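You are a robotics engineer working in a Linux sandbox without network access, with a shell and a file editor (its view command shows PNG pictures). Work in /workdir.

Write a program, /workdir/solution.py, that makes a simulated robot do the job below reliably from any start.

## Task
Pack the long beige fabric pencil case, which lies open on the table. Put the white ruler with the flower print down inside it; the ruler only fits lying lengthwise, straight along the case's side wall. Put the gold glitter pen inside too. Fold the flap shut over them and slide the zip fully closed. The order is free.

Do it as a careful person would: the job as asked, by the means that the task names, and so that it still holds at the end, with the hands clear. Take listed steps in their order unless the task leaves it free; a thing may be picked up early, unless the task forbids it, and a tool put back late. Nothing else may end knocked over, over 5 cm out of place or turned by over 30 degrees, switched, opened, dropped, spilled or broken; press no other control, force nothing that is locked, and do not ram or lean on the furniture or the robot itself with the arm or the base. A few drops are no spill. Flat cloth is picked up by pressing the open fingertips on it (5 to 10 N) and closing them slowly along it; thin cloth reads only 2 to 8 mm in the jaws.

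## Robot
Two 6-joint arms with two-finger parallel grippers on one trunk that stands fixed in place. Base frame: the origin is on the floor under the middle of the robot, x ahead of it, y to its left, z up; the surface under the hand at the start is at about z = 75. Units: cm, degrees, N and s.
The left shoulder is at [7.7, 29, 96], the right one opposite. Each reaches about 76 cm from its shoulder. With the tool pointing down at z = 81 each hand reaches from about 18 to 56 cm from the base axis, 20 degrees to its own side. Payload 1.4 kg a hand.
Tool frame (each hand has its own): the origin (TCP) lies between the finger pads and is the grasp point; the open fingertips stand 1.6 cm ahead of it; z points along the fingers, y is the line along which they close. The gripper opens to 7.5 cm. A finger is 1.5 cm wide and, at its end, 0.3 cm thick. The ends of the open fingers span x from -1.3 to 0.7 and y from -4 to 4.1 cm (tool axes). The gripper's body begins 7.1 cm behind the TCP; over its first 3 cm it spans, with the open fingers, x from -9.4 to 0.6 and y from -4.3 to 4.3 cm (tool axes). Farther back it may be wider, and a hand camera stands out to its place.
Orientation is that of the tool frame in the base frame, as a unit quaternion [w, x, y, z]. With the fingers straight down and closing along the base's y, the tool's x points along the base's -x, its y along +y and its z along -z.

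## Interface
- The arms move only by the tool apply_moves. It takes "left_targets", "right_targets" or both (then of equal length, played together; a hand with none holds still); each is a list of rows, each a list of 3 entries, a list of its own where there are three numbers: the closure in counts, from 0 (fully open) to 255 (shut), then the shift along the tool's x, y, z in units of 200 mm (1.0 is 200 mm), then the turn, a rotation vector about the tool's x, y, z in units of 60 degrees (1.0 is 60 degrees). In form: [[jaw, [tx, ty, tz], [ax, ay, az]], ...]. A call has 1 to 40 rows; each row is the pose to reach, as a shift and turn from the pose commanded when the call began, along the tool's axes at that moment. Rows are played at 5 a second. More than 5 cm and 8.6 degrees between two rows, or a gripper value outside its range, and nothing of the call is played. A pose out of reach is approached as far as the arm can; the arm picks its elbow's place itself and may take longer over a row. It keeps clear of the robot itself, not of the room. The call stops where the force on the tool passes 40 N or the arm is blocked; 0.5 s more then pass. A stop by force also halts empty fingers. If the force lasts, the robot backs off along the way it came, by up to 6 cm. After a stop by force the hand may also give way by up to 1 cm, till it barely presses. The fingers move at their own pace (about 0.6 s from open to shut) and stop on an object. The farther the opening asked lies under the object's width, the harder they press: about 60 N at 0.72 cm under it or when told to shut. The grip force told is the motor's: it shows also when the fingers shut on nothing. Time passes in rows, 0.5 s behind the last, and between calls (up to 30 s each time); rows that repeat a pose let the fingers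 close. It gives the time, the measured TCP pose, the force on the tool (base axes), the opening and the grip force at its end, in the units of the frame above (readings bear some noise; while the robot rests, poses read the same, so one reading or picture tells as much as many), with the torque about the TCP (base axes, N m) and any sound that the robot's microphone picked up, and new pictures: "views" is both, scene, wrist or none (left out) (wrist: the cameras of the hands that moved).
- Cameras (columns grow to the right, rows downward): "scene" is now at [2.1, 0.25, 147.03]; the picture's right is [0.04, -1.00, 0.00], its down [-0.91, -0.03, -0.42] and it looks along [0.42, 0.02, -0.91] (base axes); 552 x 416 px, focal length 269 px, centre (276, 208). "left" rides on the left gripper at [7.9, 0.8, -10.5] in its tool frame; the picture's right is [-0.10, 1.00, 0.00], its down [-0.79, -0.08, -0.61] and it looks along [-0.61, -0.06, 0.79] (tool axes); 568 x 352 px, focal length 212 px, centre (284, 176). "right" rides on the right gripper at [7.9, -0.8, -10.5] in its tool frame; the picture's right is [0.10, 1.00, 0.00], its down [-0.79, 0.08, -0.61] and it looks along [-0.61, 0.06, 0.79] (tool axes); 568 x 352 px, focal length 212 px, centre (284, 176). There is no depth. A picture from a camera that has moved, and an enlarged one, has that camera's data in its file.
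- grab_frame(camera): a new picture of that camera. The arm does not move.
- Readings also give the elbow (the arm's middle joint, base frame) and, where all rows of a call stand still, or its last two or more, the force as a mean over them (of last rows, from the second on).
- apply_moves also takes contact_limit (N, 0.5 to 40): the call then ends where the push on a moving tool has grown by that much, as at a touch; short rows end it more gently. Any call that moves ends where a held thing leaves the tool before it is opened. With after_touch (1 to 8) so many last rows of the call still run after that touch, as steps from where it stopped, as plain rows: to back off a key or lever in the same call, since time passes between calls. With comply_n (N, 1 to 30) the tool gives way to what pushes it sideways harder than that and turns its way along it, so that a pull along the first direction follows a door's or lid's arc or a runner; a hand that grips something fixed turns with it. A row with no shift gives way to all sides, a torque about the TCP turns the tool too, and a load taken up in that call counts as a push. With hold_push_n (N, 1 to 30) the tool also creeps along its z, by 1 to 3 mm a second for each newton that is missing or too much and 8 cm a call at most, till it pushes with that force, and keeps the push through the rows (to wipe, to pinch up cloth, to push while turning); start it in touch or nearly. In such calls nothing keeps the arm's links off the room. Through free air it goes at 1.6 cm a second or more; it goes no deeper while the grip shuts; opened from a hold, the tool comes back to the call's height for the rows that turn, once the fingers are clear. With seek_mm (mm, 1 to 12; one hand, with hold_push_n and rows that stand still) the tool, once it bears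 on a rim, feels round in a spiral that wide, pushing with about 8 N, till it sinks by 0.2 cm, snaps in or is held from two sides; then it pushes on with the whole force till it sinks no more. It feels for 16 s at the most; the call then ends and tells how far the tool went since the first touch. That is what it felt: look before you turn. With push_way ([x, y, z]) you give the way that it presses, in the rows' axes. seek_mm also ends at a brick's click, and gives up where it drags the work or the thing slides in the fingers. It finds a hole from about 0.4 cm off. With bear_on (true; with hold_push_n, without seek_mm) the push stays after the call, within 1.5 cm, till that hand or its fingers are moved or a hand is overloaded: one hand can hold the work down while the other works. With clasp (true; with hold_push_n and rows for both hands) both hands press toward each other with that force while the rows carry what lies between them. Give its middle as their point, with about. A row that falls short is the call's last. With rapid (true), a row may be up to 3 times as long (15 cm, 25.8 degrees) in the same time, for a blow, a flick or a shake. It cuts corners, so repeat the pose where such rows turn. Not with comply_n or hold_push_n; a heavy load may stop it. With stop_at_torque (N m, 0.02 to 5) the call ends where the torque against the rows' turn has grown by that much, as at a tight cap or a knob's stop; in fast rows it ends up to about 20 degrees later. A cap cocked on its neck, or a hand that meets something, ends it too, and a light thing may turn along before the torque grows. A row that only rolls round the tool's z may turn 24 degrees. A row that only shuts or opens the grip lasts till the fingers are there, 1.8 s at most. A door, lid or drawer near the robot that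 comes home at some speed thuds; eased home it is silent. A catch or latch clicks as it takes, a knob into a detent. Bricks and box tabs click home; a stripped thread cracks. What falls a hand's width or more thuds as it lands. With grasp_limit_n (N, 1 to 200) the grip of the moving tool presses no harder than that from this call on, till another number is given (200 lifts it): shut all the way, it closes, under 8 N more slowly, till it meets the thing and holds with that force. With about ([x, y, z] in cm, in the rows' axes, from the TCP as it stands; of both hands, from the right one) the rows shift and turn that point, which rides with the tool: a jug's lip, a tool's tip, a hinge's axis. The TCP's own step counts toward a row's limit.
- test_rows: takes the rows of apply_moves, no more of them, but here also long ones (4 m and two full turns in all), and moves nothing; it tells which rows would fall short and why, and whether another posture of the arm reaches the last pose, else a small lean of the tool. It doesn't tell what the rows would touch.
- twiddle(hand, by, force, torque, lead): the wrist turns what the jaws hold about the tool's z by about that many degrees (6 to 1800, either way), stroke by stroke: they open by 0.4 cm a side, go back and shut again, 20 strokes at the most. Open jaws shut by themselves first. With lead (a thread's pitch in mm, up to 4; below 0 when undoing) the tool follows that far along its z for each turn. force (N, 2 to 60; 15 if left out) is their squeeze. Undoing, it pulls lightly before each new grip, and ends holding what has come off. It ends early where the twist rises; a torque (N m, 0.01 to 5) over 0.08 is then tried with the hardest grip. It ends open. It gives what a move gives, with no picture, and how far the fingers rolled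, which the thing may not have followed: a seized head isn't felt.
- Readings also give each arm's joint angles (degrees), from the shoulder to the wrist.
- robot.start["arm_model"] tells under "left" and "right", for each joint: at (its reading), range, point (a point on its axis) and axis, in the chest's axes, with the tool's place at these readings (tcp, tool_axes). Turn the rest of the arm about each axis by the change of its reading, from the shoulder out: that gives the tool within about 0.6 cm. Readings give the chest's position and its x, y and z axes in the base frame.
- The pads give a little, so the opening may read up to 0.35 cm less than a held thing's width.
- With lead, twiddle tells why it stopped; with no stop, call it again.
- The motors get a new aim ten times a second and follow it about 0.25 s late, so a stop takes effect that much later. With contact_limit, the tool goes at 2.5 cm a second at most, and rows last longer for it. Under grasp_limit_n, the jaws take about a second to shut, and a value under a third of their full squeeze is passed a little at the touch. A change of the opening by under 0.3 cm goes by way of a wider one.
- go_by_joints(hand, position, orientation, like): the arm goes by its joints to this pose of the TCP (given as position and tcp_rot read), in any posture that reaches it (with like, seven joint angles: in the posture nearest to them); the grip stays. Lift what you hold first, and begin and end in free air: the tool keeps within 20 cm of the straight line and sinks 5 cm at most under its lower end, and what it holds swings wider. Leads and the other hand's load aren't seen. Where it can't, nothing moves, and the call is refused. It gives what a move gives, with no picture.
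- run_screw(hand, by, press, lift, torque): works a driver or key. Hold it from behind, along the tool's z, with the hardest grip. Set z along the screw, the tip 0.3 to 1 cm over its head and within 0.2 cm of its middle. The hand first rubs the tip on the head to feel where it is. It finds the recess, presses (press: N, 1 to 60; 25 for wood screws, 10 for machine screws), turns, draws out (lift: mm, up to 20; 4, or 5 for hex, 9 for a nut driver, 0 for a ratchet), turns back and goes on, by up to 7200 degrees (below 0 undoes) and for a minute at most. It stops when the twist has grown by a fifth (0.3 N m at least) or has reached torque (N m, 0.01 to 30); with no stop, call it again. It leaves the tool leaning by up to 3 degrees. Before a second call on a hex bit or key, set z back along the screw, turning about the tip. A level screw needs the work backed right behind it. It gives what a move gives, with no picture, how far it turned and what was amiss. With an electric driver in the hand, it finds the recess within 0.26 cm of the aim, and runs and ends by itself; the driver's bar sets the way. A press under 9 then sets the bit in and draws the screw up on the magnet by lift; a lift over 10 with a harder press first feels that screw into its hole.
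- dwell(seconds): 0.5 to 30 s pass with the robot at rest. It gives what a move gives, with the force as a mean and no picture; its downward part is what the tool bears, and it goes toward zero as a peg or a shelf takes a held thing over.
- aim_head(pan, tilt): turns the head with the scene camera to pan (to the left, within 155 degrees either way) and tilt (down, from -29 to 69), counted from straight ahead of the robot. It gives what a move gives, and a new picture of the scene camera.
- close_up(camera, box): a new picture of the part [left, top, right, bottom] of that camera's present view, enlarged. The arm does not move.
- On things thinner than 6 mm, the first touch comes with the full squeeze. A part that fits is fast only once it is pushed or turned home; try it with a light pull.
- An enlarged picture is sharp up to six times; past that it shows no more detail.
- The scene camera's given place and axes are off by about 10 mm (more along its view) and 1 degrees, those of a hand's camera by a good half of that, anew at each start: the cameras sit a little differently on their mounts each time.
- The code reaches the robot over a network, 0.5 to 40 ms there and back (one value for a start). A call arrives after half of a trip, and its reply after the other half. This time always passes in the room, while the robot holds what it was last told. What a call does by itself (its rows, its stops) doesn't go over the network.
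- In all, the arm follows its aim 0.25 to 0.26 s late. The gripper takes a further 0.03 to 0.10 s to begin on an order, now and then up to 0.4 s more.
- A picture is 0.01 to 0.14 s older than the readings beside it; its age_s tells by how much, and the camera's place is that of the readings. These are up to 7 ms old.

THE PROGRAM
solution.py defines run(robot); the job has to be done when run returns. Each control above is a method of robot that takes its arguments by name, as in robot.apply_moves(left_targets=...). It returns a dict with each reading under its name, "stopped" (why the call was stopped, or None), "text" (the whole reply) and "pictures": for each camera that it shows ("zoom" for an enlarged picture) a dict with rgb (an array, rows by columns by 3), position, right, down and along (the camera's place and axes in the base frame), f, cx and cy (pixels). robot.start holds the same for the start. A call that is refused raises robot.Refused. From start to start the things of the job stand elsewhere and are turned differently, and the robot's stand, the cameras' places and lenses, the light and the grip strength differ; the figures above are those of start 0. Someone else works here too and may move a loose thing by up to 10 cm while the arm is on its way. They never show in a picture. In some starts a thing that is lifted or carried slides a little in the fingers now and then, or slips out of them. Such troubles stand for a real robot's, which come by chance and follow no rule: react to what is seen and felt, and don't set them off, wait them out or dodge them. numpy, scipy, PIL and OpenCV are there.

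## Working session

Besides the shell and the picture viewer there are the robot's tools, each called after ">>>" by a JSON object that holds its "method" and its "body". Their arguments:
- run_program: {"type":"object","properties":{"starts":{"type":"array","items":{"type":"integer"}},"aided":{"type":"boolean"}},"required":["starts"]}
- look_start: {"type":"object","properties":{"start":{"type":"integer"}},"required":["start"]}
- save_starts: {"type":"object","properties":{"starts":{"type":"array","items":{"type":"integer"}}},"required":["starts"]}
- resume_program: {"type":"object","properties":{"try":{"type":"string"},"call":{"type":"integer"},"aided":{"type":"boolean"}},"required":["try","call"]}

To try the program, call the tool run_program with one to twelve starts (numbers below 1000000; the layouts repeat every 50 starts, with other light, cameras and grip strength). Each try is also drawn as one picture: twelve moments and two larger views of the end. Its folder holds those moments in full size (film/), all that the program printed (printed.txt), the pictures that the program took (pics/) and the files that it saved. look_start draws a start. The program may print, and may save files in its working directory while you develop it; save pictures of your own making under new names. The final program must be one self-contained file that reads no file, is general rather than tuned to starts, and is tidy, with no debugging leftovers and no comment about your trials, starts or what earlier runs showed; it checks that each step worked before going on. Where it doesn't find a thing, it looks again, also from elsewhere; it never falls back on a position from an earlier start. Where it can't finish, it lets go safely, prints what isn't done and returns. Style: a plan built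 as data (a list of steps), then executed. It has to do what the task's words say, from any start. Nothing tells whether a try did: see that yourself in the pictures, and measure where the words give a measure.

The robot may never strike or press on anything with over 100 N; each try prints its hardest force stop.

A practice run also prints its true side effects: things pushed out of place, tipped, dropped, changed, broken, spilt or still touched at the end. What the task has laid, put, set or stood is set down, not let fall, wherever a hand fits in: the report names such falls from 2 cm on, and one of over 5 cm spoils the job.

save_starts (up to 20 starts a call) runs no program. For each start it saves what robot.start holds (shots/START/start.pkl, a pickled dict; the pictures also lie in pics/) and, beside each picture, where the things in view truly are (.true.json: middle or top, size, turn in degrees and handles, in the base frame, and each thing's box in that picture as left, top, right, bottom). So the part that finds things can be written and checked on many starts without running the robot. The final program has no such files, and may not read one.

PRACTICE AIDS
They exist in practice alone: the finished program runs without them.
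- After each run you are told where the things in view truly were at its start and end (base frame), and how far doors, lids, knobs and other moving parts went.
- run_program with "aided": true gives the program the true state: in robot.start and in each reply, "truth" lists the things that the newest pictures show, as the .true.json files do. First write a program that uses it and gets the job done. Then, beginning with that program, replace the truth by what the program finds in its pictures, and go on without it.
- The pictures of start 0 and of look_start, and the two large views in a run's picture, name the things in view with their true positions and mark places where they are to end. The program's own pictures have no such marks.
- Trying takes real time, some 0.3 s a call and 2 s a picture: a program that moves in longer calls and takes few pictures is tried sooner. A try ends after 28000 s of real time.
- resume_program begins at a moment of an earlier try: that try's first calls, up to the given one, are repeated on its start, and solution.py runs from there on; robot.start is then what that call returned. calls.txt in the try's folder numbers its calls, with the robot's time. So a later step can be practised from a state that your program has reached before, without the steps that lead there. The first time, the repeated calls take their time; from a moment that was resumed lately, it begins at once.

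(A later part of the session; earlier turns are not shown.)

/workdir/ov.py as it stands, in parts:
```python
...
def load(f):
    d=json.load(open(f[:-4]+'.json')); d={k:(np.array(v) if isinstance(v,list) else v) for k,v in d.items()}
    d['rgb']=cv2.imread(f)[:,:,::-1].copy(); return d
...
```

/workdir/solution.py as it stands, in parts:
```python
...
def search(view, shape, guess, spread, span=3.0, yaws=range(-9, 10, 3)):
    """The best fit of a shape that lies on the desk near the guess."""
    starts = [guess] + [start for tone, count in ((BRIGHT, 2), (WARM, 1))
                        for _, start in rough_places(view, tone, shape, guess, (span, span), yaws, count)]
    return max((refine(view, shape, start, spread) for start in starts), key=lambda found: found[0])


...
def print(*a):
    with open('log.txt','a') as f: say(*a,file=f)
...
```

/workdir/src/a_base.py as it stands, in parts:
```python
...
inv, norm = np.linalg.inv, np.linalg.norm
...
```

>>> {"method": "run_program", "body": {"starts": [3,7,12,16,21,25,29,33,37,41,44,48], "aided": true}}

```text
start 3: the program ran to its end; ended at 199 s after 191 calls; force stops 0; side effects: none; picture: runs/055_start3/film.png
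truly, at the start (base frame, cm): floral ruler middle [43.5, 9.4, 75.1], turned -100.0 degrees; pencil case top [55.0, -5.0, 75.3], turned -90.0 degrees; glitter pen middle [47.1, -6.2, 75.6], turned 67.0 degrees; pencil case flap middle [51.8, -5.0, 78.9], turned to 110.0 degrees (shut 0.0, open 110.0); key ring middle [54.6, -16.1, 76.9], turned to -0.2 degrees (shut -5.0, open 110.0); pencil case middle [55.0, -5.0, 77.0], turned -90.0 degrees; rubber stamp middle [65.0, 39.0, 78.9], turned -90.0 degrees; stapler arm middle [65.5, 53.8, 79.1], turned to -0.0 degrees (shut 0.0, open 9.0); stapler middle [65.5, 54.0, 76.6], turned -84.0 degrees; zebra bookmark middle [68.3, -22.2, 76.5], turned -90.0 degrees
truly, at the end (base frame, cm): floral ruler middle [54.4, -5.6, 75.4], turned 180.0 degrees; pencil case top [54.9, -5.2, 75.3], turned -90.0 degrees; glitter pen middle [49.3, -2.9, 75.6], turned 85.0 degrees; pencil case flap middle [51.7, -5.2, 78.9], turned to 110.0 degrees (shut 0.0, open 110.0); pencil case zip middle [55.0, 2.4, 79.5], slid to 16.0 (shut 0.0, open 16.0)
truly, parts that move: pencil case flap turns from 0 (shut) to 110 (open) degrees: 110 at the start, 110 to 110 on the way, 110 at the end; key ring turns from -5 (shut) to 110 (open) degrees: -0.2 at the start, -0.5 to -0.2 on the way, -0.5 at the end; stapler arm turns from 0 (shut) to 9 (open) degrees: -0 at the start, -0 to -0 on the way, -0 at the end; pencil case zip slides from 0 (shut) to 160 (open) mm: 160 at the start, 160 to 160 on the way, 160 at the end; pen button slides from 0 (shut) to 4 (open) mm: -0 at the start, -0 to -0 on the way, -0 at the end; letter scale tare button slides from 0 (shut) to 2 (open) mm: -0 at the start, -0 to -0 on the way, -0 at the end
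[125] pack_pen: the pen is not where it was
[161] pack_pen: dropped on purpose
[173] pack_pen: the pen is out of reach
[177] pack_pen: the pen is out of reach
[182] pack_pen: the pen is out of reach
[187] pack_pen: the pen is out of reach
[192] pack_pen: the pen is out of reach

start 7: the program ran to its end; ended at 210 s after 182 calls; force stops 0; side effects: none; picture: runs/055_start7/film.png
truly, at the start (base frame, cm): floral ruler middle [46.8, 15.3, 75.1], turned -62.0 degrees; pencil case top [38.5, -12.4, 75.3], turned -150.0 degrees; glitter pen middle [43.4, -26.0, 75.6], turned -173.0 degrees; pencil case flap middle [36.9, -9.6, 78.9], turned to 110.0 degrees (shut 0.0, open 110.0); pencil case zip middle [45.1, -8.7, 79.5], slid to 16.0 (shut 0.0, open 16.0); key ring middle [28.7, -17.6, 76.9], turned to -0.2 degrees (shut -5.0, open 110.0); pencil case middle [38.5, -12.4, 77.0], turned -150.0 degrees; rubber stamp middle [55.0, 39.0, 78.9], turned -90.0 degrees; stapler arm middle [55.5, 53.8, 79.1], turned to -0.0 degrees (shut 0.0, open 9.0); stapler middle [55.5, 54.0, 76.6], turned -84.0 degrees; zebra bookmark middle [58.3, -22.2, 76.5], turned -90.0 degrees; wrapped craft mat middle [58.1, -33.9, 75.1], turned -91.0 degrees; letter scale tare button middle [62.9, 37.5, 76.9], slid to -0.0 (shut 0.0, open 0.2); bird bookmark middle [60.2, -16.6, 76.5], turned -90.0 degrees; wrapped notebook middle [62.4, -20.1, 75.8], turned -90.0 degrees; bear sticky note pack middle [57.6, -43.0, 75.2], turned -90.0 degrees
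truly, at the end (base frame, cm): floral ruler middle [38.0, -12.3, 75.4], turned 120.0 degrees; glitter pen middle [37.5, -11.8, 76.1], turned -151.0 degrees; pencil case flap middle [36.9, -9.7, 78.9], turned to 110.0 degrees (shut 0.0, open 110.0); pencil case zip middle [45.0, -8.7, 79.5], slid to 16.0 (shut 0.0, open 16.0); rubber stamp middle [55.0, 39.0, 78.9], turned -90.0 degrees; bear sticky note pack middle [57.6, -43.0, 75.2], turned -90.0 degrees; clear sticky note pack middle [56.7, -63.0, 75.2], turned -90.0 degrees
truly, parts that move: pencil case flap turns from 0 (shut) to 110 (open) degrees: 110 at the start, 110 to 110 on the way, 110 at the end; pencil case zip slides from 0 (shut) to 160 (open) mm: 160 at the start, 160 to 160 on the way, 160 at the end; key ring turns from -5 (shut) to 110 (open) degrees: -0.2 at the start, -0.4 to -0.2 on the way, -0.4 at the end; stapler arm turns from 0 (shut) to 9 (open) degrees: -0 at the start, -0 to -0 on the way, -0 at the end; letter scale tare button slides from 0 (shut) to 2 (open) mm: -0 at the start, -0 to -0 on the way, -0 at the end; pen button slides from 0 (shut) to 4 (open) mm: -0 at the start, -0 to -0 on the way, -0 at the end
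[86] pack_ruler: the left arm stopped short: stopped in row 6 (left hand): the held thing left the tool; the commande
[177] pack_pen: dropped on purpose

start 12: the program ran to its end; ended at 357 s after 320 calls; force stops 0; side effects: none; picture: runs/055_start12/film.png
truly, at the start (base frame, cm): floral ruler middle [40.7, 25.4, 75.1], turned 121.0 degrees; pencil case top [39.6, 2.6, 75.3], turned -122.0 degrees; glitter pen middle [26.3, -6.5, 75.6], turned 88.0 degrees; pencil case flap middle [36.9, 4.3, 78.9], turned to 110.0 degrees (shut 0.0, open 110.0); pencil case zip middle [43.7, 9.0, 79.5], slid to 16.0 (shut 0.0, open 16.0); key ring middle [33.4, -6.6, 76.9], turned to -0.2 degrees (shut -5.0, open 110.0); pencil case middle [39.6, 2.6, 77.0], turned -122.0 degrees; zebra bookmark middle [58.3, -12.2, 76.5], turned -90.0 degrees; bird bookmark middle [60.2, -6.6, 76.5], turned -90.0 degrees; rubber stamp middle [55.0, 49.0, 78.9], turned -90.0 degrees; tape dispenser middle [66.0, 16.5, 78.6], turned -4.0 degrees; wrapped notebook middle [62.4, -10.1, 75.8], turned -90.0 degrees; wrapped craft mat middle [58.1, -23.9, 75.1], turned -91.0 degrees
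truly, at the end (base frame, cm): floral ruler middle [38.3, 2.9, 76.7], turned -32.0 degrees; pencil case top [39.4, 2.4, 75.3], turned -122.0 degrees; glitter pen middle [38.3, 5.3, 80.1], turned -64.0 degrees; pencil case flap middle [36.7, 4.0, 78.9], turned to 110.0 degrees (shut 0.0, open 110.0); pencil case zip middle [43.4, 8.8, 79.5], slid to 16.0 (shut 0.0, open 16.0); pen button middle [35.0, 11.8, 81.0], slid to -0.0 (shut 0.0, open 0.4)
truly, parts that move: pencil case flap turns from 0 (shut) to 110 (open) degrees: 110 at the start, 110 to 110 on the way, 110 at the end; pencil case zip slides from 0 (shut) to 160 (open) mm: 160 at the start, 160 to 160 on the way, 160 at the end; key ring turns from -5 (shut) to 110 (open) degrees: -0.2 at the start, -0.9 to -0.2 on the way, -0.9 at the end; stapler arm turns from 0 (shut) to 9 (open) degrees: -0 at the start, -0 to -0 on the way, -0 at the end; pen button slides from 0 (shut) to 4 (open) mm: -0 at the start, -0 to -0 on the way, -0 at the end; letter scale tare button slides from 0 (shut) to 2 (open) mm: -0 at the start, -0 to -0 on the way, -0 at the end
[139] pack_pen: dropped on purpose
[218] pack_pen: dropped on purpose
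[249] pack_pen: the fingers missed the pen
[276] pack_pen: the fingers missed the pen
[305] pack_pen: the fingers missed the pen
[314] pack_pen: the pen is not seen on the desk
[345] pack_pen: the fingers missed the pen

start 16: the program ran to its end; ended at 264 s after 290 calls; force stops 0; side effects: none; picture: runs/055_start16/film.png
truly, at the start (base frame, cm): floral ruler middle [28.5, 24.1, 75.1], turned -58.0 degrees; pencil case top [36.2, 6.5, 75.3], turned -32.0 degrees; glitter pen middle [42.1, -9.3, 75.6], turned -173.0 degrees; pencil case flap middle [34.5, 3.8, 78.9], turned to 110.0 degrees (shut 0.0, open 110.0); pencil case zip middle [29.8, 10.5, 79.5], slid to 16.0 (shut 0.0, open 16.0); pencil case middle [36.2, 6.5, 77.0], turned -32.0 degrees; key ring middle [45.4, 0.3, 76.9], turned to -0.2 degrees (shut -5.0, open 110.0); rubber stamp middle [55.0, 44.0, 78.9], turned -90.0 degrees; zebra bookmark middle [58.3, -17.2, 76.5], turned -90.0 degrees; bird bookmark middle [60.2, -11.6, 76.5], turned -90.0 degrees; tape dispenser middle [66.0, 11.5, 78.6], turned -4.0 degrees; wrapped notebook middle [62.4, -15.1, 75.8], turned -90.0 degrees; wrapped craft mat middle [58.1, -28.9, 75.1], turned -91.0 degrees
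truly, at the end (base frame, cm): floral ruler middle [36.5, 5.7, 75.4], turned -122.0 degrees; pencil case top [36.4, 6.3, 75.3], turned -32.0 degrees; glitter pen middle [42.1, -0.2, 78.7], turned -82.0 degrees; pencil case flap middle [34.7, 3.6, 78.9], turned to 110.0 degrees (shut 0.0, open 110.0); pencil case zip middle [30.0, 10.3, 79.5], slid to 16.0 (shut 0.0, open 16.0); stapler arm middle [55.5, 58.8, 79.1], turned to -0.0 degrees (shut 0.0, open 9.0); clear sticky note pack middle [56.7, -58.0, 75.2], turned -90.0 degrees; stapler middle [55.5, 59.0, 76.6], turned -84.0 degrees; bear sticky note pack middle [57.6, -38.0, 75.2], turned -90.0 degrees; cat index tab pack middle [59.6, -45.7, 75.2], turned -89.0 degrees
truly, parts that move: pencil case flap turns from 0 (shut) to 110 (open) degrees: 110 at the start, 110 to 110 on the way, 110 at the end; pencil case zip slides from 0 (shut) to 160 (open) mm: 160 at the start, 160 to 160 on the way, 160 at the end; key ring turns from -5 (shut) to 110 (open) degrees: -0.2 at the start, -5 to -0.2 on the way, -5 at the end; stapler arm turns from 0 (shut) to 9 (open) degrees: -0 at the start, -0 to -0 on the way, -0 at the end; pen button slides from 0 (shut) to 4 (open) mm: -0 at the start, -0 to -0 on the way, -0 at the end; letter scale tare button slides from 0 (shut) to 2 (open) mm: -0 at the start, -0 to -0 on the way, -0 at the end
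[150] pack_pen: dropped on purpose
[189] pack_pen: dropped on purpose
[201] pack_pen: the pen is not seen on the desk
[213] pack_pen: the pen is not seen on the desk
[225] pack_pen: the pen is not seen on the desk
[237] pack_pen: the pen is not seen on the desk
[249] pack_pen: the pen is not seen on the desk

start 21: the program ran to its end; ended at 369 s after 292 calls; force stops 0; side effects: none; picture: runs/055_start21/film.png
truly, at the start (base frame, cm): floral ruler middle [35.8, 31.1, 75.1], turned 6.0 degrees; pencil case top [44.0, 5.8, 75.3], turned -52.0 degrees; glitter pen middle [33.9, -0.4, 75.6], turned -96.0 degrees; pencil case flap middle [41.5, 3.8, 78.9], turned to 110.0 degrees (shut 0.0, open 110.0); pencil case zip middle [39.3, 11.8, 79.5], slid to 16.0 (shut 0.0, open 16.0); pencil case middle [44.0, 5.8, 77.0], turned -52.0 degrees; key ring middle [50.6, -3.1, 76.9], turned to -0.2 degrees (shut -5.0, open 110.0); zebra bookmark middle [63.3, -12.2, 76.5], turned -90.0 degrees
truly, at the end (base frame, cm): floral ruler middle [45.5, 5.9, 75.4], turned 34.0 degrees; pencil case top [45.6, 6.6, 75.3], turned -56.0 degrees; glitter pen middle [43.5, 9.3, 77.7], turned 131.0 degrees; pencil case flap middle [42.9, 4.8, 78.9], turned to 110.0 degrees (shut 0.0, open 110.0); pencil case zip middle [41.4, 12.9, 79.5], slid to 16.0 (shut 0.0, open 16.0); clear sticky note pack middle [61.7, -53.0, 75.2], turned -90.0 degrees
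truly, parts that move: pencil case flap turns from 0 (shut) to 110 (open) degrees: 110 at the start, 110 to 110 on the way, 110 at the end; pencil case zip slides from 0 (shut) to 160 (open) mm: 160 at the start, 160 to 160 on the way, 160 at the end; key ring turns from -5 (shut) to 110 (open) degrees: -0.2 at the start, -1.4 to -0.2 on the way, -1.4 at the end; pen button slides from 0 (shut) to 4 (open) mm: -0 at the start, -0 to -0 on the way, -0 at the end; letter scale tare button slides from 0 (shut) to 2 (open) mm: -0 at the start, -0 to -0 on the way, -0 at the end; stapler arm turns from 0 (shut) to 9 (open) degrees: -0 at the start, -0 to -0 on the way, -0 at the end
[94] pack_ruler: the left arm stopped short: stopped in row 15 (left hand): the held thing left the tool; the command
[137] pack_ruler: the left arm stopped short: stopped in row 6 (left hand): the held thing left the tool; the commande
[232] pack_pen: the right arm stopped short: stopped in row 7 (right hand): the held thing left the tool; the comman
[268] pack_pen: dropped on purpose
[303] pack_pen: dropped on purpose

start 25: the program ran to its end; ended at 216 s after 175 calls; force stops 0; side effects: none; picture: runs/055_start25/film.png
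truly, at the start (base frame, cm): floral ruler middle [39.8, 22.2, 75.1], turned 64.0 degrees; pencil case top [37.6, 3.3, 75.3], turned -25.0 degrees; glitter pen middle [42.2, -13.5, 75.6], turned 74.0 degrees; pencil case flap middle [36.3, 0.4, 78.9], turned to 110.0 degrees (shut 0.0, open 110.0); pencil case zip middle [30.7, 6.5, 79.5], slid to 16.0 (shut 0.0, open 16.0); pencil case middle [37.6, 3.3, 77.0], turned -25.0 degrees; key ring middle [47.5, -1.7, 76.9], turned to -0.2 degrees (shut -5.0, open 110.0); zebra bookmark middle [63.3, -17.2, 76.5], turned -90.0 degrees; bird bookmark middle [65.2, -11.6, 76.5], turned -90.0 degrees; wrapped notebook middle [67.4, -15.1, 75.8], turned -90.0 degrees; wrapped craft mat middle [63.1, -28.9, 75.1], turned -91.0 degrees
truly, at the end (base frame, cm): floral ruler middle [37.8, 3.7, 75.4], turned -114.0 degrees; pencil case top [37.6, 3.3, 75.3], turned -25.0 degrees; glitter pen middle [36.9, 3.0, 76.0], turned -29.0 degrees; pencil case flap middle [36.3, 0.4, 78.9], turned to 110.0 degrees (shut 0.0, open 110.0); pencil case zip middle [30.7, 6.5, 79.5], slid to 16.0 (shut 0.0, open 16.0)
truly, parts that move: pencil case flap turns from 0 (shut) to 110 (open) degrees: 110 at the start, 110 to 110 on the way, 110 at the end; pencil case zip slides from 0 (shut) to 160 (open) mm: 160 at the start, 160 to 160 on the way, 160 at the end; key ring turns from -5 (shut) to 110 (open) degrees: -0.2 at the start, -0.5 to -0.2 on the way, -0.5 at the end; stapler arm turns from 0 (shut) to 9 (open) degrees: -0 at the start, -0 to -0 on the way, -0 at the end; pen button slides from 0 (shut) to 4 (open) mm: -0 at the start, -0 to -0 on the way, -0 at the end; letter scale tare button slides from 0 (shut) to 2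 (open) mm: -0 at the start, -0 to -0 on the way, -0 at the end
[148] pack_pen: dropped on purpose
[182] pack_pen: dropped on purpose

start 29: the program ran to its end; ended at 218 s after 273 calls; force stops 0; side effects: none; picture: runs/055_start29/film.png
truly, at the start (base frame, cm): floral ruler middle [44.0, 31.3, 75.1], turned -55.0 degrees; pencil case top [41.9, 11.4, 75.3], turned 85.0 degrees; glitter pen middle [51.5, -7.4, 75.6], turned 172.0 degrees; pencil case flap middle [45.1, 11.1, 78.9], turned to 110.0 degrees (shut 0.0, open 110.0); pencil case zip middle [41.2, 3.9, 79.5], slid to 16.0 (shut 0.0, open 16.0); pencil case middle [41.9, 11.4, 77.0], turned 85.0 degrees
truly, at the end (base frame, cm): pencil case top [41.8, 11.2, 75.3], turned 84.0 degrees; glitter pen middle [48.6, -0.8, 77.2], turned 146.0 degrees; pencil case flap middle [44.9, 10.9, 78.9], turned to 110.0 degrees (shut 0.0, open 110.0); pencil case zip middle [41.0, 3.7, 79.5], slid to 16.0 (shut 0.0, open 16.0)
truly, parts that move: pencil case flap turns from 0 (shut) to 110 (open) degrees: 110 at the start, 110 to 110 on the way, 110 at the end; pencil case zip slides from 0 (shut) to 160 (open) mm: 160 at the start, 160 to 160 on the way, 160 at the end; key ring turns from -5 (shut) to 110 (open) degrees: -0.2 at the start, -0.5 to -0.2 on the way, -0.5 at the end; pen button slides from 0 (shut) to 4 (open) mm: -0 at the start, -0 to -0 on the way, -0 at the end; letter scale tare button slides from 0 (shut) to 2 (open) mm: -0 at the start, -0 to -0 on the way, -0 at the end; stapler arm turns from 0 (shut) to 9 (open) degrees: -0 at the start, -0 to -0 on the way, -0 at the end
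[142] pack_pen: dropped on purpose
[151] pack_pen: the pen is not seen on the desk
[162] pack_pen: the pen is not seen on the desk
[172] pack_pen: the pen is not seen on the desk
[183] pack_pen: the pen is not seen on the desk
[193] pack_pen: the pen is not seen on the desk
[204] pack_pen: the pen is not seen on the desk

start 33: the program ran to its end; ended at 278 s after 230 calls; force stops 0; side effects: none; picture: runs/055_start33/film.png
truly, at the start (base frame, cm): floral ruler middle [47.6, 26.7, 75.1], turned 19.0 degrees; pencil case top [48.1, -5.5, 75.3], turned 161.0 degrees; glitter pen middle [55.4, -26.2, 75.6], turned -73.0 degrees; pencil case flap middle [49.1, -2.5, 78.9], turned to 110.0 degrees (shut 0.0, open 110.0); key ring middle [37.7, -1.6, 76.9], turned to -0.2 degrees (shut -5.0, open 110.0); pencil case middle [48.1, -5.5, 77.0], turned 161.0 degrees; rubber stamp middle [65.0, 44.0, 78.9], turned -90.0 degrees; zebra bookmark middle [68.3, -17.2, 76.5], turned -90.0 degrees; bird bookmark middle [70.2, -11.6, 76.5], turned -90.0 degrees; stapler arm middle [65.5, 58.8, 79.1], turned to -0.0 degrees (shut 0.0, open 9.0)
truly, at the end (base frame, cm): floral ruler middle [48.6, -4.1, 76.8], turned -108.0 degrees; glitter pen middle [47.7, -7.1, 79.5], turned -17.0 degrees; pencil case flap middle [49.1, -2.5, 78.9], turned to 110.0 degrees (shut 0.0, open 110.0)
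truly, parts that move: pencil case flap turns from 0 (shut) to 110 (open) degrees: 110 at the start, 110 to 110 on the way, 110 at the end; key ring turns from -5 (shut) to 110 (open) degrees: -0.2 at the start, -0.4 to -0.2 on the way, -0.4 at the end; stapler arm turns from 0 (shut) to 9 (open) degrees: -0 at the start, -0 to -0 on the way, -0 at the end; pencil case zip slides from 0 (shut) to 160 (open) mm: 160 at the start, 160 to 160 on the way, 160 at the end; pen button slides from 0 (shut) to 4 (open) mm: -0 at the start, -0 to -0 on the way, -0 at the end
[88] pack_ruler: the left arm stopped short: stopped in row 1 (left hand): the held thing left the tool; the commande
[186] pack_pen: dropped on purpose
[214] pack_pen: the right arm stopped short: stopped in row 7 (right hand): the held thing left the tool; the comman
[244] pack_pen: dropped on purpose

start 37: the program ran to its end; ended at 262 s after 207 calls; force stops 0; side effects: none; picture: runs/055_start37/film.png
truly, at the start (base frame, cm): floral ruler middle [58.1, 26.3, 75.1], turned 25.0 degrees; pencil case top [40.5, 0.5, 75.3], turned -142.0 degrees; glitter pen middle [45.2, -22.2, 75.6], turned -5.0 degrees; pencil case flap middle [38.5, 3.0, 78.9], turned to 110.0 degrees (shut 0.0, open 110.0); key ring middle [31.5, -6.0, 76.9], turned to -0.2 degrees (shut -5.0, open 110.0); pencil case middle [40.5, 0.5, 77.0], turned -142.0 degrees
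truly, at the end (base frame, cm): floral ruler middle [39.9, 1.6, 76.7], turned -52.0 degrees; pencil case top [40.5, 0.5, 75.3], turned -142.0 degrees; glitter pen middle [39.4, -0.6, 77.3], turned 31.0 degrees; pencil case flap middle [38.5, 3.0, 78.9], turned to 110.0 degrees (shut 0.0, open 110.0); pencil case zip middle [46.5, 5.1, 79.5], slid to 16.0 (shut 0.0, open 16.0)
truly, parts that move: pencil case flap turns from 0 (shut) to 110 (open) degrees: 110 at the start, 110 to 110 on the way, 110 at the end; key ring turns from -5 (shut) to 110 (open) degrees: -0.2 at the start, -0.5 to -0.2 on the way, -0.5 at the end; pencil case zip slides from 0 (shut) to 160 (open) mm: 160 at the start, 160 to 160 on the way, 160 at the end; pen button slides from 0 (shut) to 4 (open) mm: -0 at the start, -0 to -0 on the way, -0 at the end; letter scale tare button slides from 0 (shut) to 2 (open) mm: -0 at the start, -0 to -0 on the way, -0 at the end; stapler arm turns from 0 (shut) to 9 (open) degrees: -0 at the start, -0 to -0 on the way, -0 at the end
[95] pack_ruler: the left arm stopped short: stopped in row 10 (left hand): the held thing left the tool; the command
[185] pack_pen: dropped on purpose
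[221] pack_pen: dropped on purpose

start 41: the program ran to its end; ended at 310 s after 247 calls; force stops 0; side effects: none; picture: runs/055_start41/film.png
truly, at the start (base frame, cm): floral ruler middle [37.5, 15.3, 75.1], turned -34.0 degrees; pencil case top [55.0, 5.0, 75.3], turned -90.0 degrees; glitter pen middle [45.6, -11.4, 75.6], turned 25.0 degrees; pencil case flap middle [51.8, 5.0, 78.9], turned to 110.0 degrees (shut 0.0, open 110.0); key ring middle [54.6, -6.1, 76.9], turned to -0.2 degrees (shut -5.0, open 110.0); pencil case middle [55.0, 5.0, 77.0], turned -90.0 degrees; zebra bookmark middle [68.3, -12.2, 76.5], turned -90.0 degrees; rubber stamp middle [65.0, 49.0, 78.9], turned -90.0 degrees; wrapped craft mat middle [68.1, -23.9, 75.1], turned -91.0 degrees; bird bookmark middle [70.2, -6.6, 76.5], turned -90.0 degrees
truly, at the end (base frame, cm): floral ruler middle [54.7, 3.8, 75.4], turned -2.0 degrees; pencil case top [55.1, 4.4, 75.3], turned -91.0 degrees; glitter pen middle [55.8, 6.2, 76.1], turned 87.0 degrees; pencil case flap middle [51.9, 4.5, 78.9], turned to 110.0 degrees (shut 0.0, open 110.0); pencil case zip middle [55.3, 12.0, 79.5], slid to 16.0 (shut 0.0, open 16.0)
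truly, parts that move: pencil case flap turns from 0 (shut) to 110 (open) degrees: 110 at the start, 110 to 110 on the way, 110 at the end; key ring turns from -5 (shut) to 110 (open) degrees: -0.2 at the start, -2 to -0.2 on the way, -2 at the end; pencil case zip slides from 0 (shut) to 160 (open) mm: 160 at the start, 160 to 160 on the way, 160 at the end; pen button slides from 0 (shut) to 4 (open) mm: -0 at the start, -0 to -0 on the way, -0 at the end; letter scale tare button slides from 0 (shut) to 2 (open) mm: -0 at the start, -0 to -0 on the way, -0 at the end
[105] pack_ruler: the ruler does not go in
[207] pack_pen: dropped on purpose
[240] pack_pen: dropped on purpose

start 44: the program ran to its end; ended at 228 s after 187 calls; force stops 0; side effects: none; picture: runs/055_start44/film.png
truly, at the start (base frame, cm): floral ruler middle [32.6, 23.4, 75.1], turned 162.0 degrees; pencil case top [46.1, 8.4, 75.3], turned -139.0 degrees; glitter pen middle [44.7, -11.4, 75.6], turned -58.0 degrees; pencil case flap middle [44.0, 10.8, 78.9], turned to 110.0 degrees (shut 0.0, open 110.0); key ring middle [37.5, 1.4, 76.9], turned to -0.2 degrees (shut -5.0, open 110.0); pencil case middle [46.1, 8.4, 77.0], turned -139.0 degrees; rubber stamp middle [60.0, 44.0, 78.9], turned -90.0 degrees; zebra bookmark middle [63.3, -17.2, 76.5], turned -90.0 degrees; bird bookmark middle [65.2, -11.6, 76.5], turned -90.0 degrees
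truly, at the end (base frame, cm): floral ruler middle [45.7, 8.4, 75.4], turned -47.0 degrees; pencil case top [45.8, 8.0, 75.3], turned -138.0 degrees; glitter pen middle [44.9, 6.2, 76.0], turned -141.0 degrees; pencil case flap middle [43.7, 10.4, 78.9], turned to 110.0 degrees (shut 0.0, open 110.0); pencil case zip middle [51.4, 13.0, 79.5], slid to 16.0 (shut 0.0, open 16.0); stapler arm middle [60.5, 58.8, 79.1], turned to -0.0 degrees (shut 0.0, open 9.0)
truly, parts that move: pencil case flap turns from 0 (shut) to 110 (open) degrees: 110 at the start, 110 to 110 on the way, 110 at the end; key ring turns from -5 (shut) to 110 (open) degrees: -0.2 at the start, -1 to -0.2 on the way, -1 at the end; stapler arm turns from 0 (shut) to 9 (open) degrees: -0 at the start, -0 to -0 on the way, -0 at the end; pencil case zip slides from 0 (shut) to 160 (open) mm: 160 at the start, 160 to 160 on the way, 160 at the end; pen button slides from 0 (shut) to 4 (open) mm: -0 at the start, -0 to -0 on the way, -0 at the end; letter scale tare button slides from 0 (shut) to 2 (open) mm: -0 at the start, -0 to -0 on the way, -0 at the end
[120] pack_pen: the pen is not where it was
[153] pack_pen: the left arm stopped short: stopped in row 4 (left hand): the held thing left the tool; the commande
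[194] pack_pen: dropped on purpose

start 48: the program ran to its end; ended at 335 s after 267 calls; force stops 0; side effects: none; picture: runs/055_start48/film.png
truly, at the start (base frame, cm): floral ruler middle [50.4, 24.5, 75.1], turned 143.0 degrees; pencil case top [39.5, 4.4, 75.3], turned -86.0 degrees; glitter pen middle [46.5, -29.6, 75.6], turned -45.0 degrees; pencil case flap middle [36.3, 4.2, 78.9], turned to 110.0 degrees (shut 0.0, open 110.0); pencil case zip middle [39.1, 11.9, 79.5], slid to 16.0 (shut 0.0, open 16.0); key ring middle [39.8, -6.7, 76.9], turned to -0.2 degrees (shut -5.0, open 110.0); pencil case middle [39.5, 4.4, 77.0], turned -86.0 degrees; zebra bookmark middle [63.3, -17.2, 76.5], turned -90.0 degrees; bird bookmark middle [65.2, -11.6, 76.5], turned -90.0 degrees; rubber stamp middle [60.0, 44.0, 78.9], turned -90.0 degrees; stapler arm middle [60.5, 58.8, 79.1], turned to -0.0 degrees (shut 0.0, open 9.0); wrapped craft mat middle [63.1, -28.9, 75.1], turned -91.0 degrees; wrapped notebook middle [67.4, -15.1, 75.8], turned -90.0 degrees; stapler middle [60.5, 59.0, 76.6], turned -84.0 degrees
truly, at the end (base frame, cm): floral ruler middle [39.4, 4.1, 75.4], turned 4.0 degrees; pencil case top [39.8, 4.3, 75.3], turned -86.0 degrees; glitter pen middle [39.2, 4.2, 76.0], turned 93.0 degrees; pencil case flap middle [36.7, 4.1, 78.9], turned to 105.5 degrees (shut 0.0, open 110.0); pencil case zip middle [39.3, 11.8, 79.5], slid to 16.0 (shut 0.0, open 16.0)
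truly, parts that move: pencil case flap turns from 0 (shut) to 110 (open) degrees: 110 at the start, 65 to 110 on the way, 105.5 at the end; pencil case zip slides from 0 (shut) to 160 (open) mm: 160 at the start, 160 to 160 on the way, 160 at the end; key ring turns from -5 (shut) to 110 (open) degrees: -0.2 at the start, -1.5 to -0.2 on the way, -1.5 at the end; stapler arm turns from 0 (shut) to 9 (open) degrees: -0 at the start, -0 to -0 on the way, -0 at the end; pen button slides from 0 (shut) to 4 (open) mm: -0 at the start, -0 to -0 on the way, -0 at the end; letter scale tare button slides from 0 (shut) to 2 (open) mm: -0 at the start, -0 to -0 on the way, -0 at the end
[146] pack_pen: dropped on purpose
[181] pack_pen: dropped on purpose
[211] pack_pen: the fingers missed the pen
[239] pack_pen: the left arm stopped short: stopped in row 7 (left hand): the held thing left the tool; the commande
```

```bash
cd /workdir && cp final_051.py solution.py; python - <<'E'
import glob,re,cv2,numpy as np
ims=[]
for s in (3,7,12,16,21,25,29,33,37,41,44,48):
    d=f'runs/055_start{s}'; print('==',s); last=None
    for l in open(d+'/log.txt'):
        l=re.sub(r'\s+',' ',l); l=re.sub(r' at \[.*?\]','',l)
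        if re.search(r'^DROP|^ pen in|fell',l) and l!=last: print(l[:120]); last=l
    if s in (3,12,16,21,29,33,37,48):
        f=sorted(glob.glob(d+'/pics/*_left.png')+glob.glob(d+'/pics/*_right.png'))[-1]
        i=cv2.imread(f)[:300,84:484].copy(); cv2.putText(i,str(s),(3,15),0,.55,(0,255,0),2); ims.append(i)
cv2.imwrite('m.png',np.vstack([np.hstack(ims[:4]),np.hstack(ims[4:])]))
E
```

```text
== 3
 pen in case [-6.7 -9.1 0.6] z[0. 1.2] yaw -22 tilt 0 
DROP 10 of 18 near from 6 
 pen in case [-2.3 -5.6 0.6] z[-0.2 1.4] yaw -5 tilt 45 
== 7
 pen in case [ 2.56 14.23 0.6 ] z[0. 1.2] yaw -23 tilt 0 
DROP 13 of 22 near from 6 
 pen in case [ 0.48 -0.97 1.1 ] z[0.5 1.7] yaw -1 tilt 0 
The pen fell at the opening of the case and is not on the desk: it is taken to be inside. 
 pen in case [ 0.48 -0.97 1.1 ] z[0.5 1.7] yaw -1 tilt 0 
DROP end 
 pen in case [ 0.48 -0.97 1.1 ] z[0.5 1.7] yaw -1 tilt 0 
== 12
DROP 6 of 25 near from 5 
 pen in case [ 7.56 -3.41 0.6 ] z[-0.2 1.4] yaw 15 tilt 168 
DROP 70 of 108 near from 29 
 pen in case [-1.88 -2.47 5.1 ] z[3.5 6.7] yaw 58 tilt 139 
== 16
DROP 24 of 80 near from 20 
 pen in case [13.04 -5.77 0.6 ] z[-0.2 1.4] yaw 55 tilt 45 
DROP 39 of 72 near from 13 
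 pen in case [ 8.28 -2.49 3.7 ] z[1.2 6.2] yaw -50 tilt 58 
== 21
 pen in case [ -1.33 -11.78 0.6 ] z[0. 1.2] yaw -44 tilt 0 
 pen in case [ -1.09 -12.6 0.6 ] z[0. 1.2] yaw -46 tilt 0 
DROP 27 of 88 near from 5 
 pen in case [-1.99 -7.58 3.5 ] z[0. 6.9] yaw 88 tilt 89 
DROP 6 of 56 near from 0 
 pen in case [-1.45 -8.51 3.2 ] z[0. 6.4] yaw 67 tilt 82 
DROP end 
 pen in case [-3.41 -0.23 2.7 ] z[0.5 5. ] yaw 7 tilt 88 
== 25
DROP 33 of 58 near from 26 
 pen in case [ 6.23 -6.25 0.6 ] z[0. 1.2] yaw 29 tilt 0 
DROP 21 of 22 near from 3 
 pen in case [-0.51 -0.57 1. ] z[0.1 1.8] yaw -4 tilt 134 
The pen fell at the opening of the case and is not on the desk: it is taken to be inside. 
 pen in case [-0.51 -0.57 1. ] z[0.1 1.8] yaw -4 tilt 134 
DROP end 
 pen in case [-0.51 -0.57 1. ] z[0.1 1.8] yaw -4 tilt 134 
== 29
DROP 15 of 58 near from 13 
 pen in case [-11.22 -8.02 2.2 ] z[0. 4.5] yaw 62 tilt 14 
== 33
 pen in case [-13.64 17.2 0.6 ] z[0. 1.2] yaw -54 tilt 0 
DROP 19 of 29 near from 12 
 pen in case [-1.79 5.52 0.5 ] z[0. 1.1] yaw -1 tilt 90 
 pen in case [-1.39 5.87 0.5 ] z[0. 1.1] yaw 1 tilt 90 
DROP 3 of 10 near from 0 
 pen in case [-0.14 1.64 4.5 ] z[4. 5.1] yaw 2 tilt 90 
The pen fell at the opening of the case and is not on the desk: it is taken to be inside. 
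 pen in case [-0.14 1.64 4.5 ] z[4. 5.1] yaw 2 tilt 90 
DROP end 
 pen in case [-0.14 1.64 4.5 ] z[4. 5.1] yaw 2 tilt 90 
== 37
 pen in case [10.27 20.78 0.6 ] z[0. 1.2] yaw -43 tilt 0 
DROP 13 of 26 near from 11 
 pen in case [3.85 5.75 0.5 ] z[0. 1.1] yaw -3 tilt 90 
DROP 7 of 16 near from 0 
 pen in case [1.54 0.19 2.3 ] z[0.1 4.6] yaw -7 tilt 46 
The pen fell at the opening of the case and is not on the desk: it is taken to be inside. 
 pen in case [1.54 0.19 2.3 ] z[0.1 4.6] yaw -7 tilt 46 
DROP end 
 pen in case [1.54 0.19 2.3 ] z[0.1 4.6] yaw -7 tilt 46 
== 41
 pen in case [16.2 -9.5 0.6] z[0. 1.2] yaw -65 tilt 0 
DROP 2 of 36 near from 1 
 pen in case [12.64 -8.08 0.6 ] z[0. 1.2] yaw -51 tilt 0 
DROP 26 of 34 near from 0 
 pen in case [ 1.34 -8.08 0.5 ] z[-0.3 1.3] yaw -6 tilt 135 
DROP end 
 pen in case [-1.81 0.67 1.1 ] z[0.3 1.9] yaw -2 tilt 45 
== 44
 pen in case [16.58 9.29 0.6 ] z[0. 1.2] yaw 79 tilt 0 
 pen in case [16.03 6.15 0.6 ] z[0. 1.2] yaw 79 tilt 0 
DROP 51 of 58 near from 11 
 pen in case [1.87 0.74 1. ] z[0.1 1.8] yaw -3 tilt 135 
The pen fell at the opening of the case and is not on the desk: it is taken to be inside. 
 pen in case [1.87 0.74 1. ] z[0.1 1.8] yaw -3 tilt 135 
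DROP end 
 pen in case [1.87 0.74 1. ] z[0.1 1.8] yaw -3 tilt 135 
== 48
DROP 48 of 69 near from 42 
 pen in case [12.06 -2.45 3. ] z[-0.1 6. ] yaw -35 tilt 60 
DROP 17 of 23 near from 0 
 pen in case [ 2.42 -6.99 0.6 ] z[-0.2 1.4] yaw 6 tilt 45 
 pen in case [ 2.39 -7.38 0.6 ] z[-0.2 1.4] yaw 6 tilt 45 
 pen in case [ 0.98 -6.08 0.5 ] z[0. 1.1] yaw 5 tilt 90 
DROP end 
 pen in case [ 0.06 -0.61 1. ] z[0.5 1.6] yaw -1 tilt 90 
```

View /workdir/m.png

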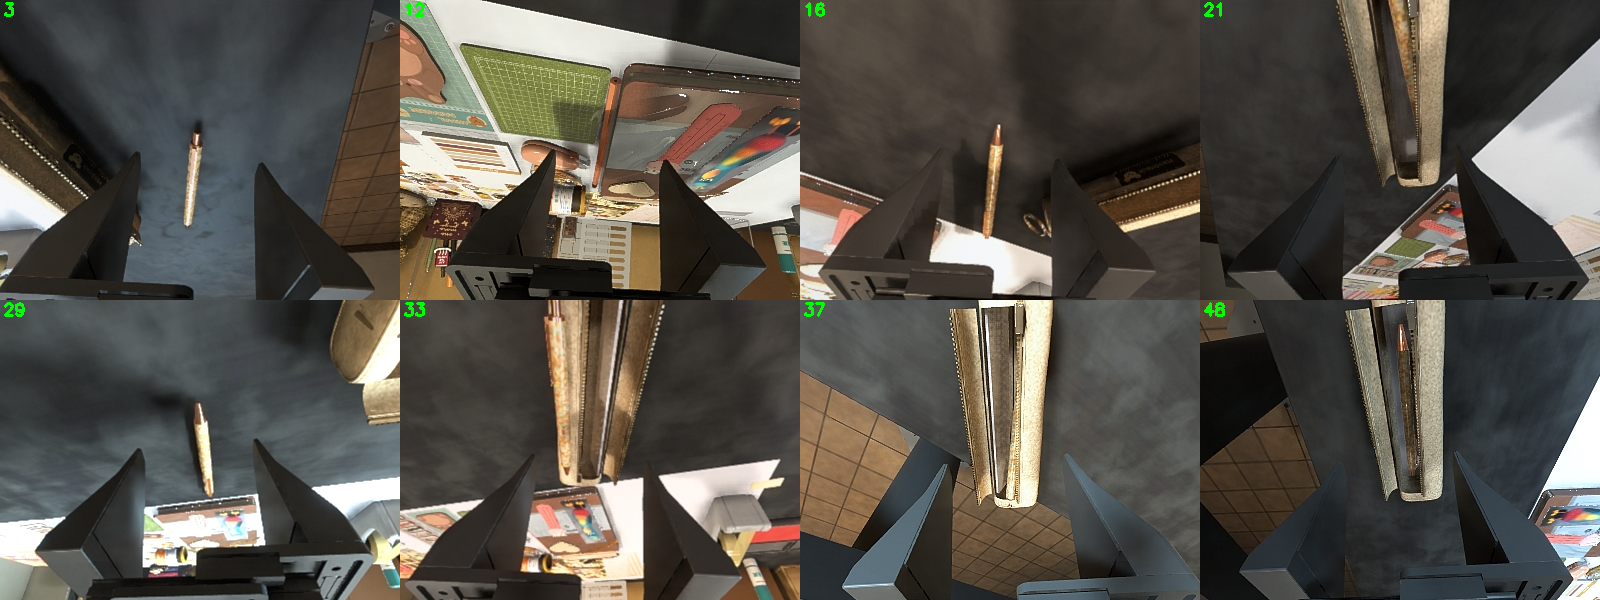

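```bash
cd /workdir && python - <<'E'
import pickle,re,glob,numpy as np
L=pickle.load(open('runs/055_start21/log.pkl','rb'))
for e in L[-1:]:
    for n in ('glitter pen','pen button','floral ruler'): print(e['truth'].get(n))
# how far the pen has slid in the fingers when it is over the case
E=[]
for f in sorted(glob.glob('runs/0[3-5]*/log.txt')):
    if int(f[5:8])<36: continue
    lifted=None
    for l in open(f):
        m=re.search(r'\] (lifted|over) . .*pen in case \[[^\]]*\] z\[([^\]]*)\].*err\(tool\) \[([^\]]*)\]',l)
        if m:
            e=np.array(m[3].split(),float)
            if m[1]=='lifted': lifted=e
            else: E.append((np.linalg.norm(e),e,m[2],lifted,f[5:-8]))
E.sort(key=lambda e:-e[0]); print(len(E))
for e in E[:8]: print(e[1:])
n=0
for f in sorted(glob.glob('runs/0[3-5]*/log.txt')):
    if int(f[5:8])<36: continue
    for l in open(f):
        m=re.search(r'let go . .*(pen|ruler) in case \[[^\]]*\] z\[([^\]]*)\]',l)
        if m:
            n+=1
            if float(m[2].split()[1])>3.6: print(f,l[:170])
print(n)
E
cat src/e_carry.py | sed -n 1,85p
```

```text
{'name': 'glitter pen', 'centre': [43.5, 9.3, 77.7], 'size': [13.7, 1.1, 1.2], 'yaw': 131.0, 'tilt': 88, 'foot_top_z': [75.5, 80.0]}
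{'name': 'pen button', 'centre': [48.2, 3.9, 75.9], 'moves': 'slides', 'axis': [-0.64, 0.73, 0.25], 'now': -0.0, 'shut_open': [0.0, 0.4]}
{'name': 'floral ruler', 'centre': [45.5, 5.9, 75.4], 'size': [3.1, 16.4, 0.2], 'yaw': 34.0, 'tilt': 180, 'foot_top_z': [75.3, 75.5]}
60
(array([ 5.01,  0.69, -1.57]), ' 6.5 11.8', array([ 4.5 ,  0.13, -2.34]), '055_start21')
(array([-2.54, -0.02, -0.27]), '4.7 8.4', array([-3.04, -1.09,  0.14]), '043_start547')
(array([ 1.81, -1.53,  0.1 ]), '4.5 8.6', array([ 0.04, -1.5 , -0.28]), '043_start536')
(array([ 2.23, -0.62, -0.34]), '5.1 9. ', array([ 2.35, -0.86, -0.28]), '040_start392')
(array([ 0.27,  2.01, -1.01]), '4.9 8.9', array([ 1.21, -1.01, -0.03]), '045_start529')
(array([ 1.79, -1.28,  0.16]), '5.  9.1', array([ 0.45, -1.32, -0.03]), '040_start386')
(array([-1.92, -0.93,  0.18]), '4.6 8.3', array([-1.64, -0.64, -0.09]), '055_start41')
(array([ 1.22,  1.35, -1.05]), '4.7 8.6', array([ 0.58, -1.76, -0.42]), '050_start9')
runs/055_start21/log.txt   [349s] let go r gap 0.38 miss [ 0.19 -0.05 -0.39] | pen in case [-3.41 -0.23  2.7 ] z[0.5 5. ] yaw 7 tilt 88 RULER tilt 180 | case [ 0.04  1.06 -0.11] 0 t0 flap 110.0 z
135
from d_find import *

# ---------------------------------------- picking up and carrying

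CARRY_HEIGHT = 7.0
PITCHES = (-10, 0, 10, 20, 30)
Grasp = collections.namedtuple('Grasp', 'along opening width force')
GRASPS = {'ruler': Grasp(0.0, 4.7, 3.0, 18), 'pen': Grasp(-4.5, 3.5, 1.0, 25)}
CASE_BOX, RING_BOX = np.array([[(-9.2, -4.0, -1.0), (9.2, 2.4, 4.8)], [(9.2, -1.9, -1.0), (12.8, 2.1, 3.8)]])


def clearance(job, pose, gap):
    """How far a hand in this pose, with its jaws at this gap, stays from the case, its open flap and its ring."""
    local = carry(inv(job.places['case']) @ pose, np.vstack([fingers(gap), Arm.HOUSING]))
    return min(norm(local - np.clip(local, *box), axis=1).min() for box in (CASE_BOX, RING_BOX))


def clear_of_ring(job, name):
    """The shift along the case that takes the thing out from under the key ring, if it lies there."""
    case, free = job.places['case'], RING_BOX[1, 0] + 1.8
    footprint = np.mgrid[-1:1:17j, -1:1:3j, 0:1].reshape(3, -1).T * CORNERS[name].max(0)
    x, y, z = carry(inv(case) @ job.places[name], footprint).T
    return shift(*case[:3, 0] * (free - x[(x > 8) & (abs(y) < 3) & (z < 1.5)].min(initial=free)))


def room_around(job, name, pose):
    """How far a thing in this pose is from the other things, seen from above."""
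    def axis(pose):
        return carry(pose, np.outer(np.linspace(-8, 8, 9), [1, 0, 0]))[:, :2]

    return min(cdist(axis(pose), axis(job.places[other])).min() for other in job.loose if other != name)


def rate_pick(job, arm, name, lying, along, pitch):
    """How well the arm can grip a thing that lies so, or 2 cm farther off, at this point along it, with this pitch."""
    poses = [lying @ hand(along - back, 0, z, pitch) for back, z in ((0, 0), (0, -1), (2, 4), (3, 10))]
    outward = poses[0][:3, 3] - arm_root(arm.side)
    ease = min(arm.ease(poses), max(arm.ease([shift(*2 * outward / norm(outward)) @ poses[0]]), -40))
    room, above = (clearance(job, shift(z=z) @ poses[0], GRASPS[name].opening) for z in (0, 1.5 * is_propped(lying)))
    return ease - abs(pitch) / 2 - 6 * max(1.5 - room, 0) if above > 0.15 else -np.inf


def pick(job, arm, name, flip, along, pitch):
    """Grips the thing across its width with the fingertips on the desk, and lifts it."""
    grasp = GRASPS[name]
    job.places[name] = job.places[name] @ turn(z=flip)

    def above(z, back=0):
        return job.places[name] @ hand(along - back, 0, z, pitch)

    arm.aim_jaws(7.5)
    arm.travel(above(10, 3))
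    sight(job, arm, name, 5)
    hover = (3.5, 2) if clearance(job, above(3.5, 2), 7.5) > 1.5 else (6.5, 1)
    print('hover', hover, round(clearance(job, above(3.5, 2), 7.5), 1), round(clearance(job, above(0), grasp.opening), 1))  # DEV
    arm.settle(above(*hover))
    sight(job, arm, name)
    require(apart(arm.goal, above(*hover))[0] < 1.5, f'the {name} has moved')
    arm.grip(grasp.opening)
    arm.settle(above(1.5))
    arm.line(above(-0.4), step=0.6, free=False)
    arm.press(0.7, 0.4 if is_propped(job.places[name]) else 1.5)
    arm.grip(0, grasp.force)
    require(abs(arm.gap - grasp.width) < 0.4, f'the fingers missed the {name}')
    arm.load, arm.held, arm.width = name, inv(hand(along, 0, 0, pitch)), arm.gap
    note(job, 'gripped', arm)  # DEV
    low, high = (clear_of_ring(job, name) @ above(z) for z in (1.1, CARRY_HEIGHT))
    print('aside', apart(low, above(1.1))[0].round(1))  # DEV
    arm.follow(between(arm.goal, above(1.1), 0.7, 5) + between(above(1.1), low, 1, 5) + between(low, high, 2, 5))
    note(job, 'lifted', arm)  # DEV
    require(arm.holds, f'the {name} slipped out')


def pick_anyhow(job, name):
    """Picks the thing up wherever it is best gripped; by its very end only as a last resort. Returns the arm."""
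    end = CORNERS[name][:, 0].max() - 0.9
    costs = {0: 0, -3: 3, 3: 3, -5.5: 5.5, 5.5: 5.5, -end: 40, end: 40}
    rating, arm, *way = best((rate_pick(job, arm, name, job.places[name] @ turn(z=flip), along, pitch) - costs[along],
                              arm, flip, along, pitch)
                             for arm, flip, along, pitch in itertools.product(job.arms, (0, 180), costs, PITCHES))
    print('relay', name, rating, arm.side, way)  # DEV
    require(rating > -np.inf, f'the {name} is out of reach')
    pick(job, arm, name, *way)
    return arm
```

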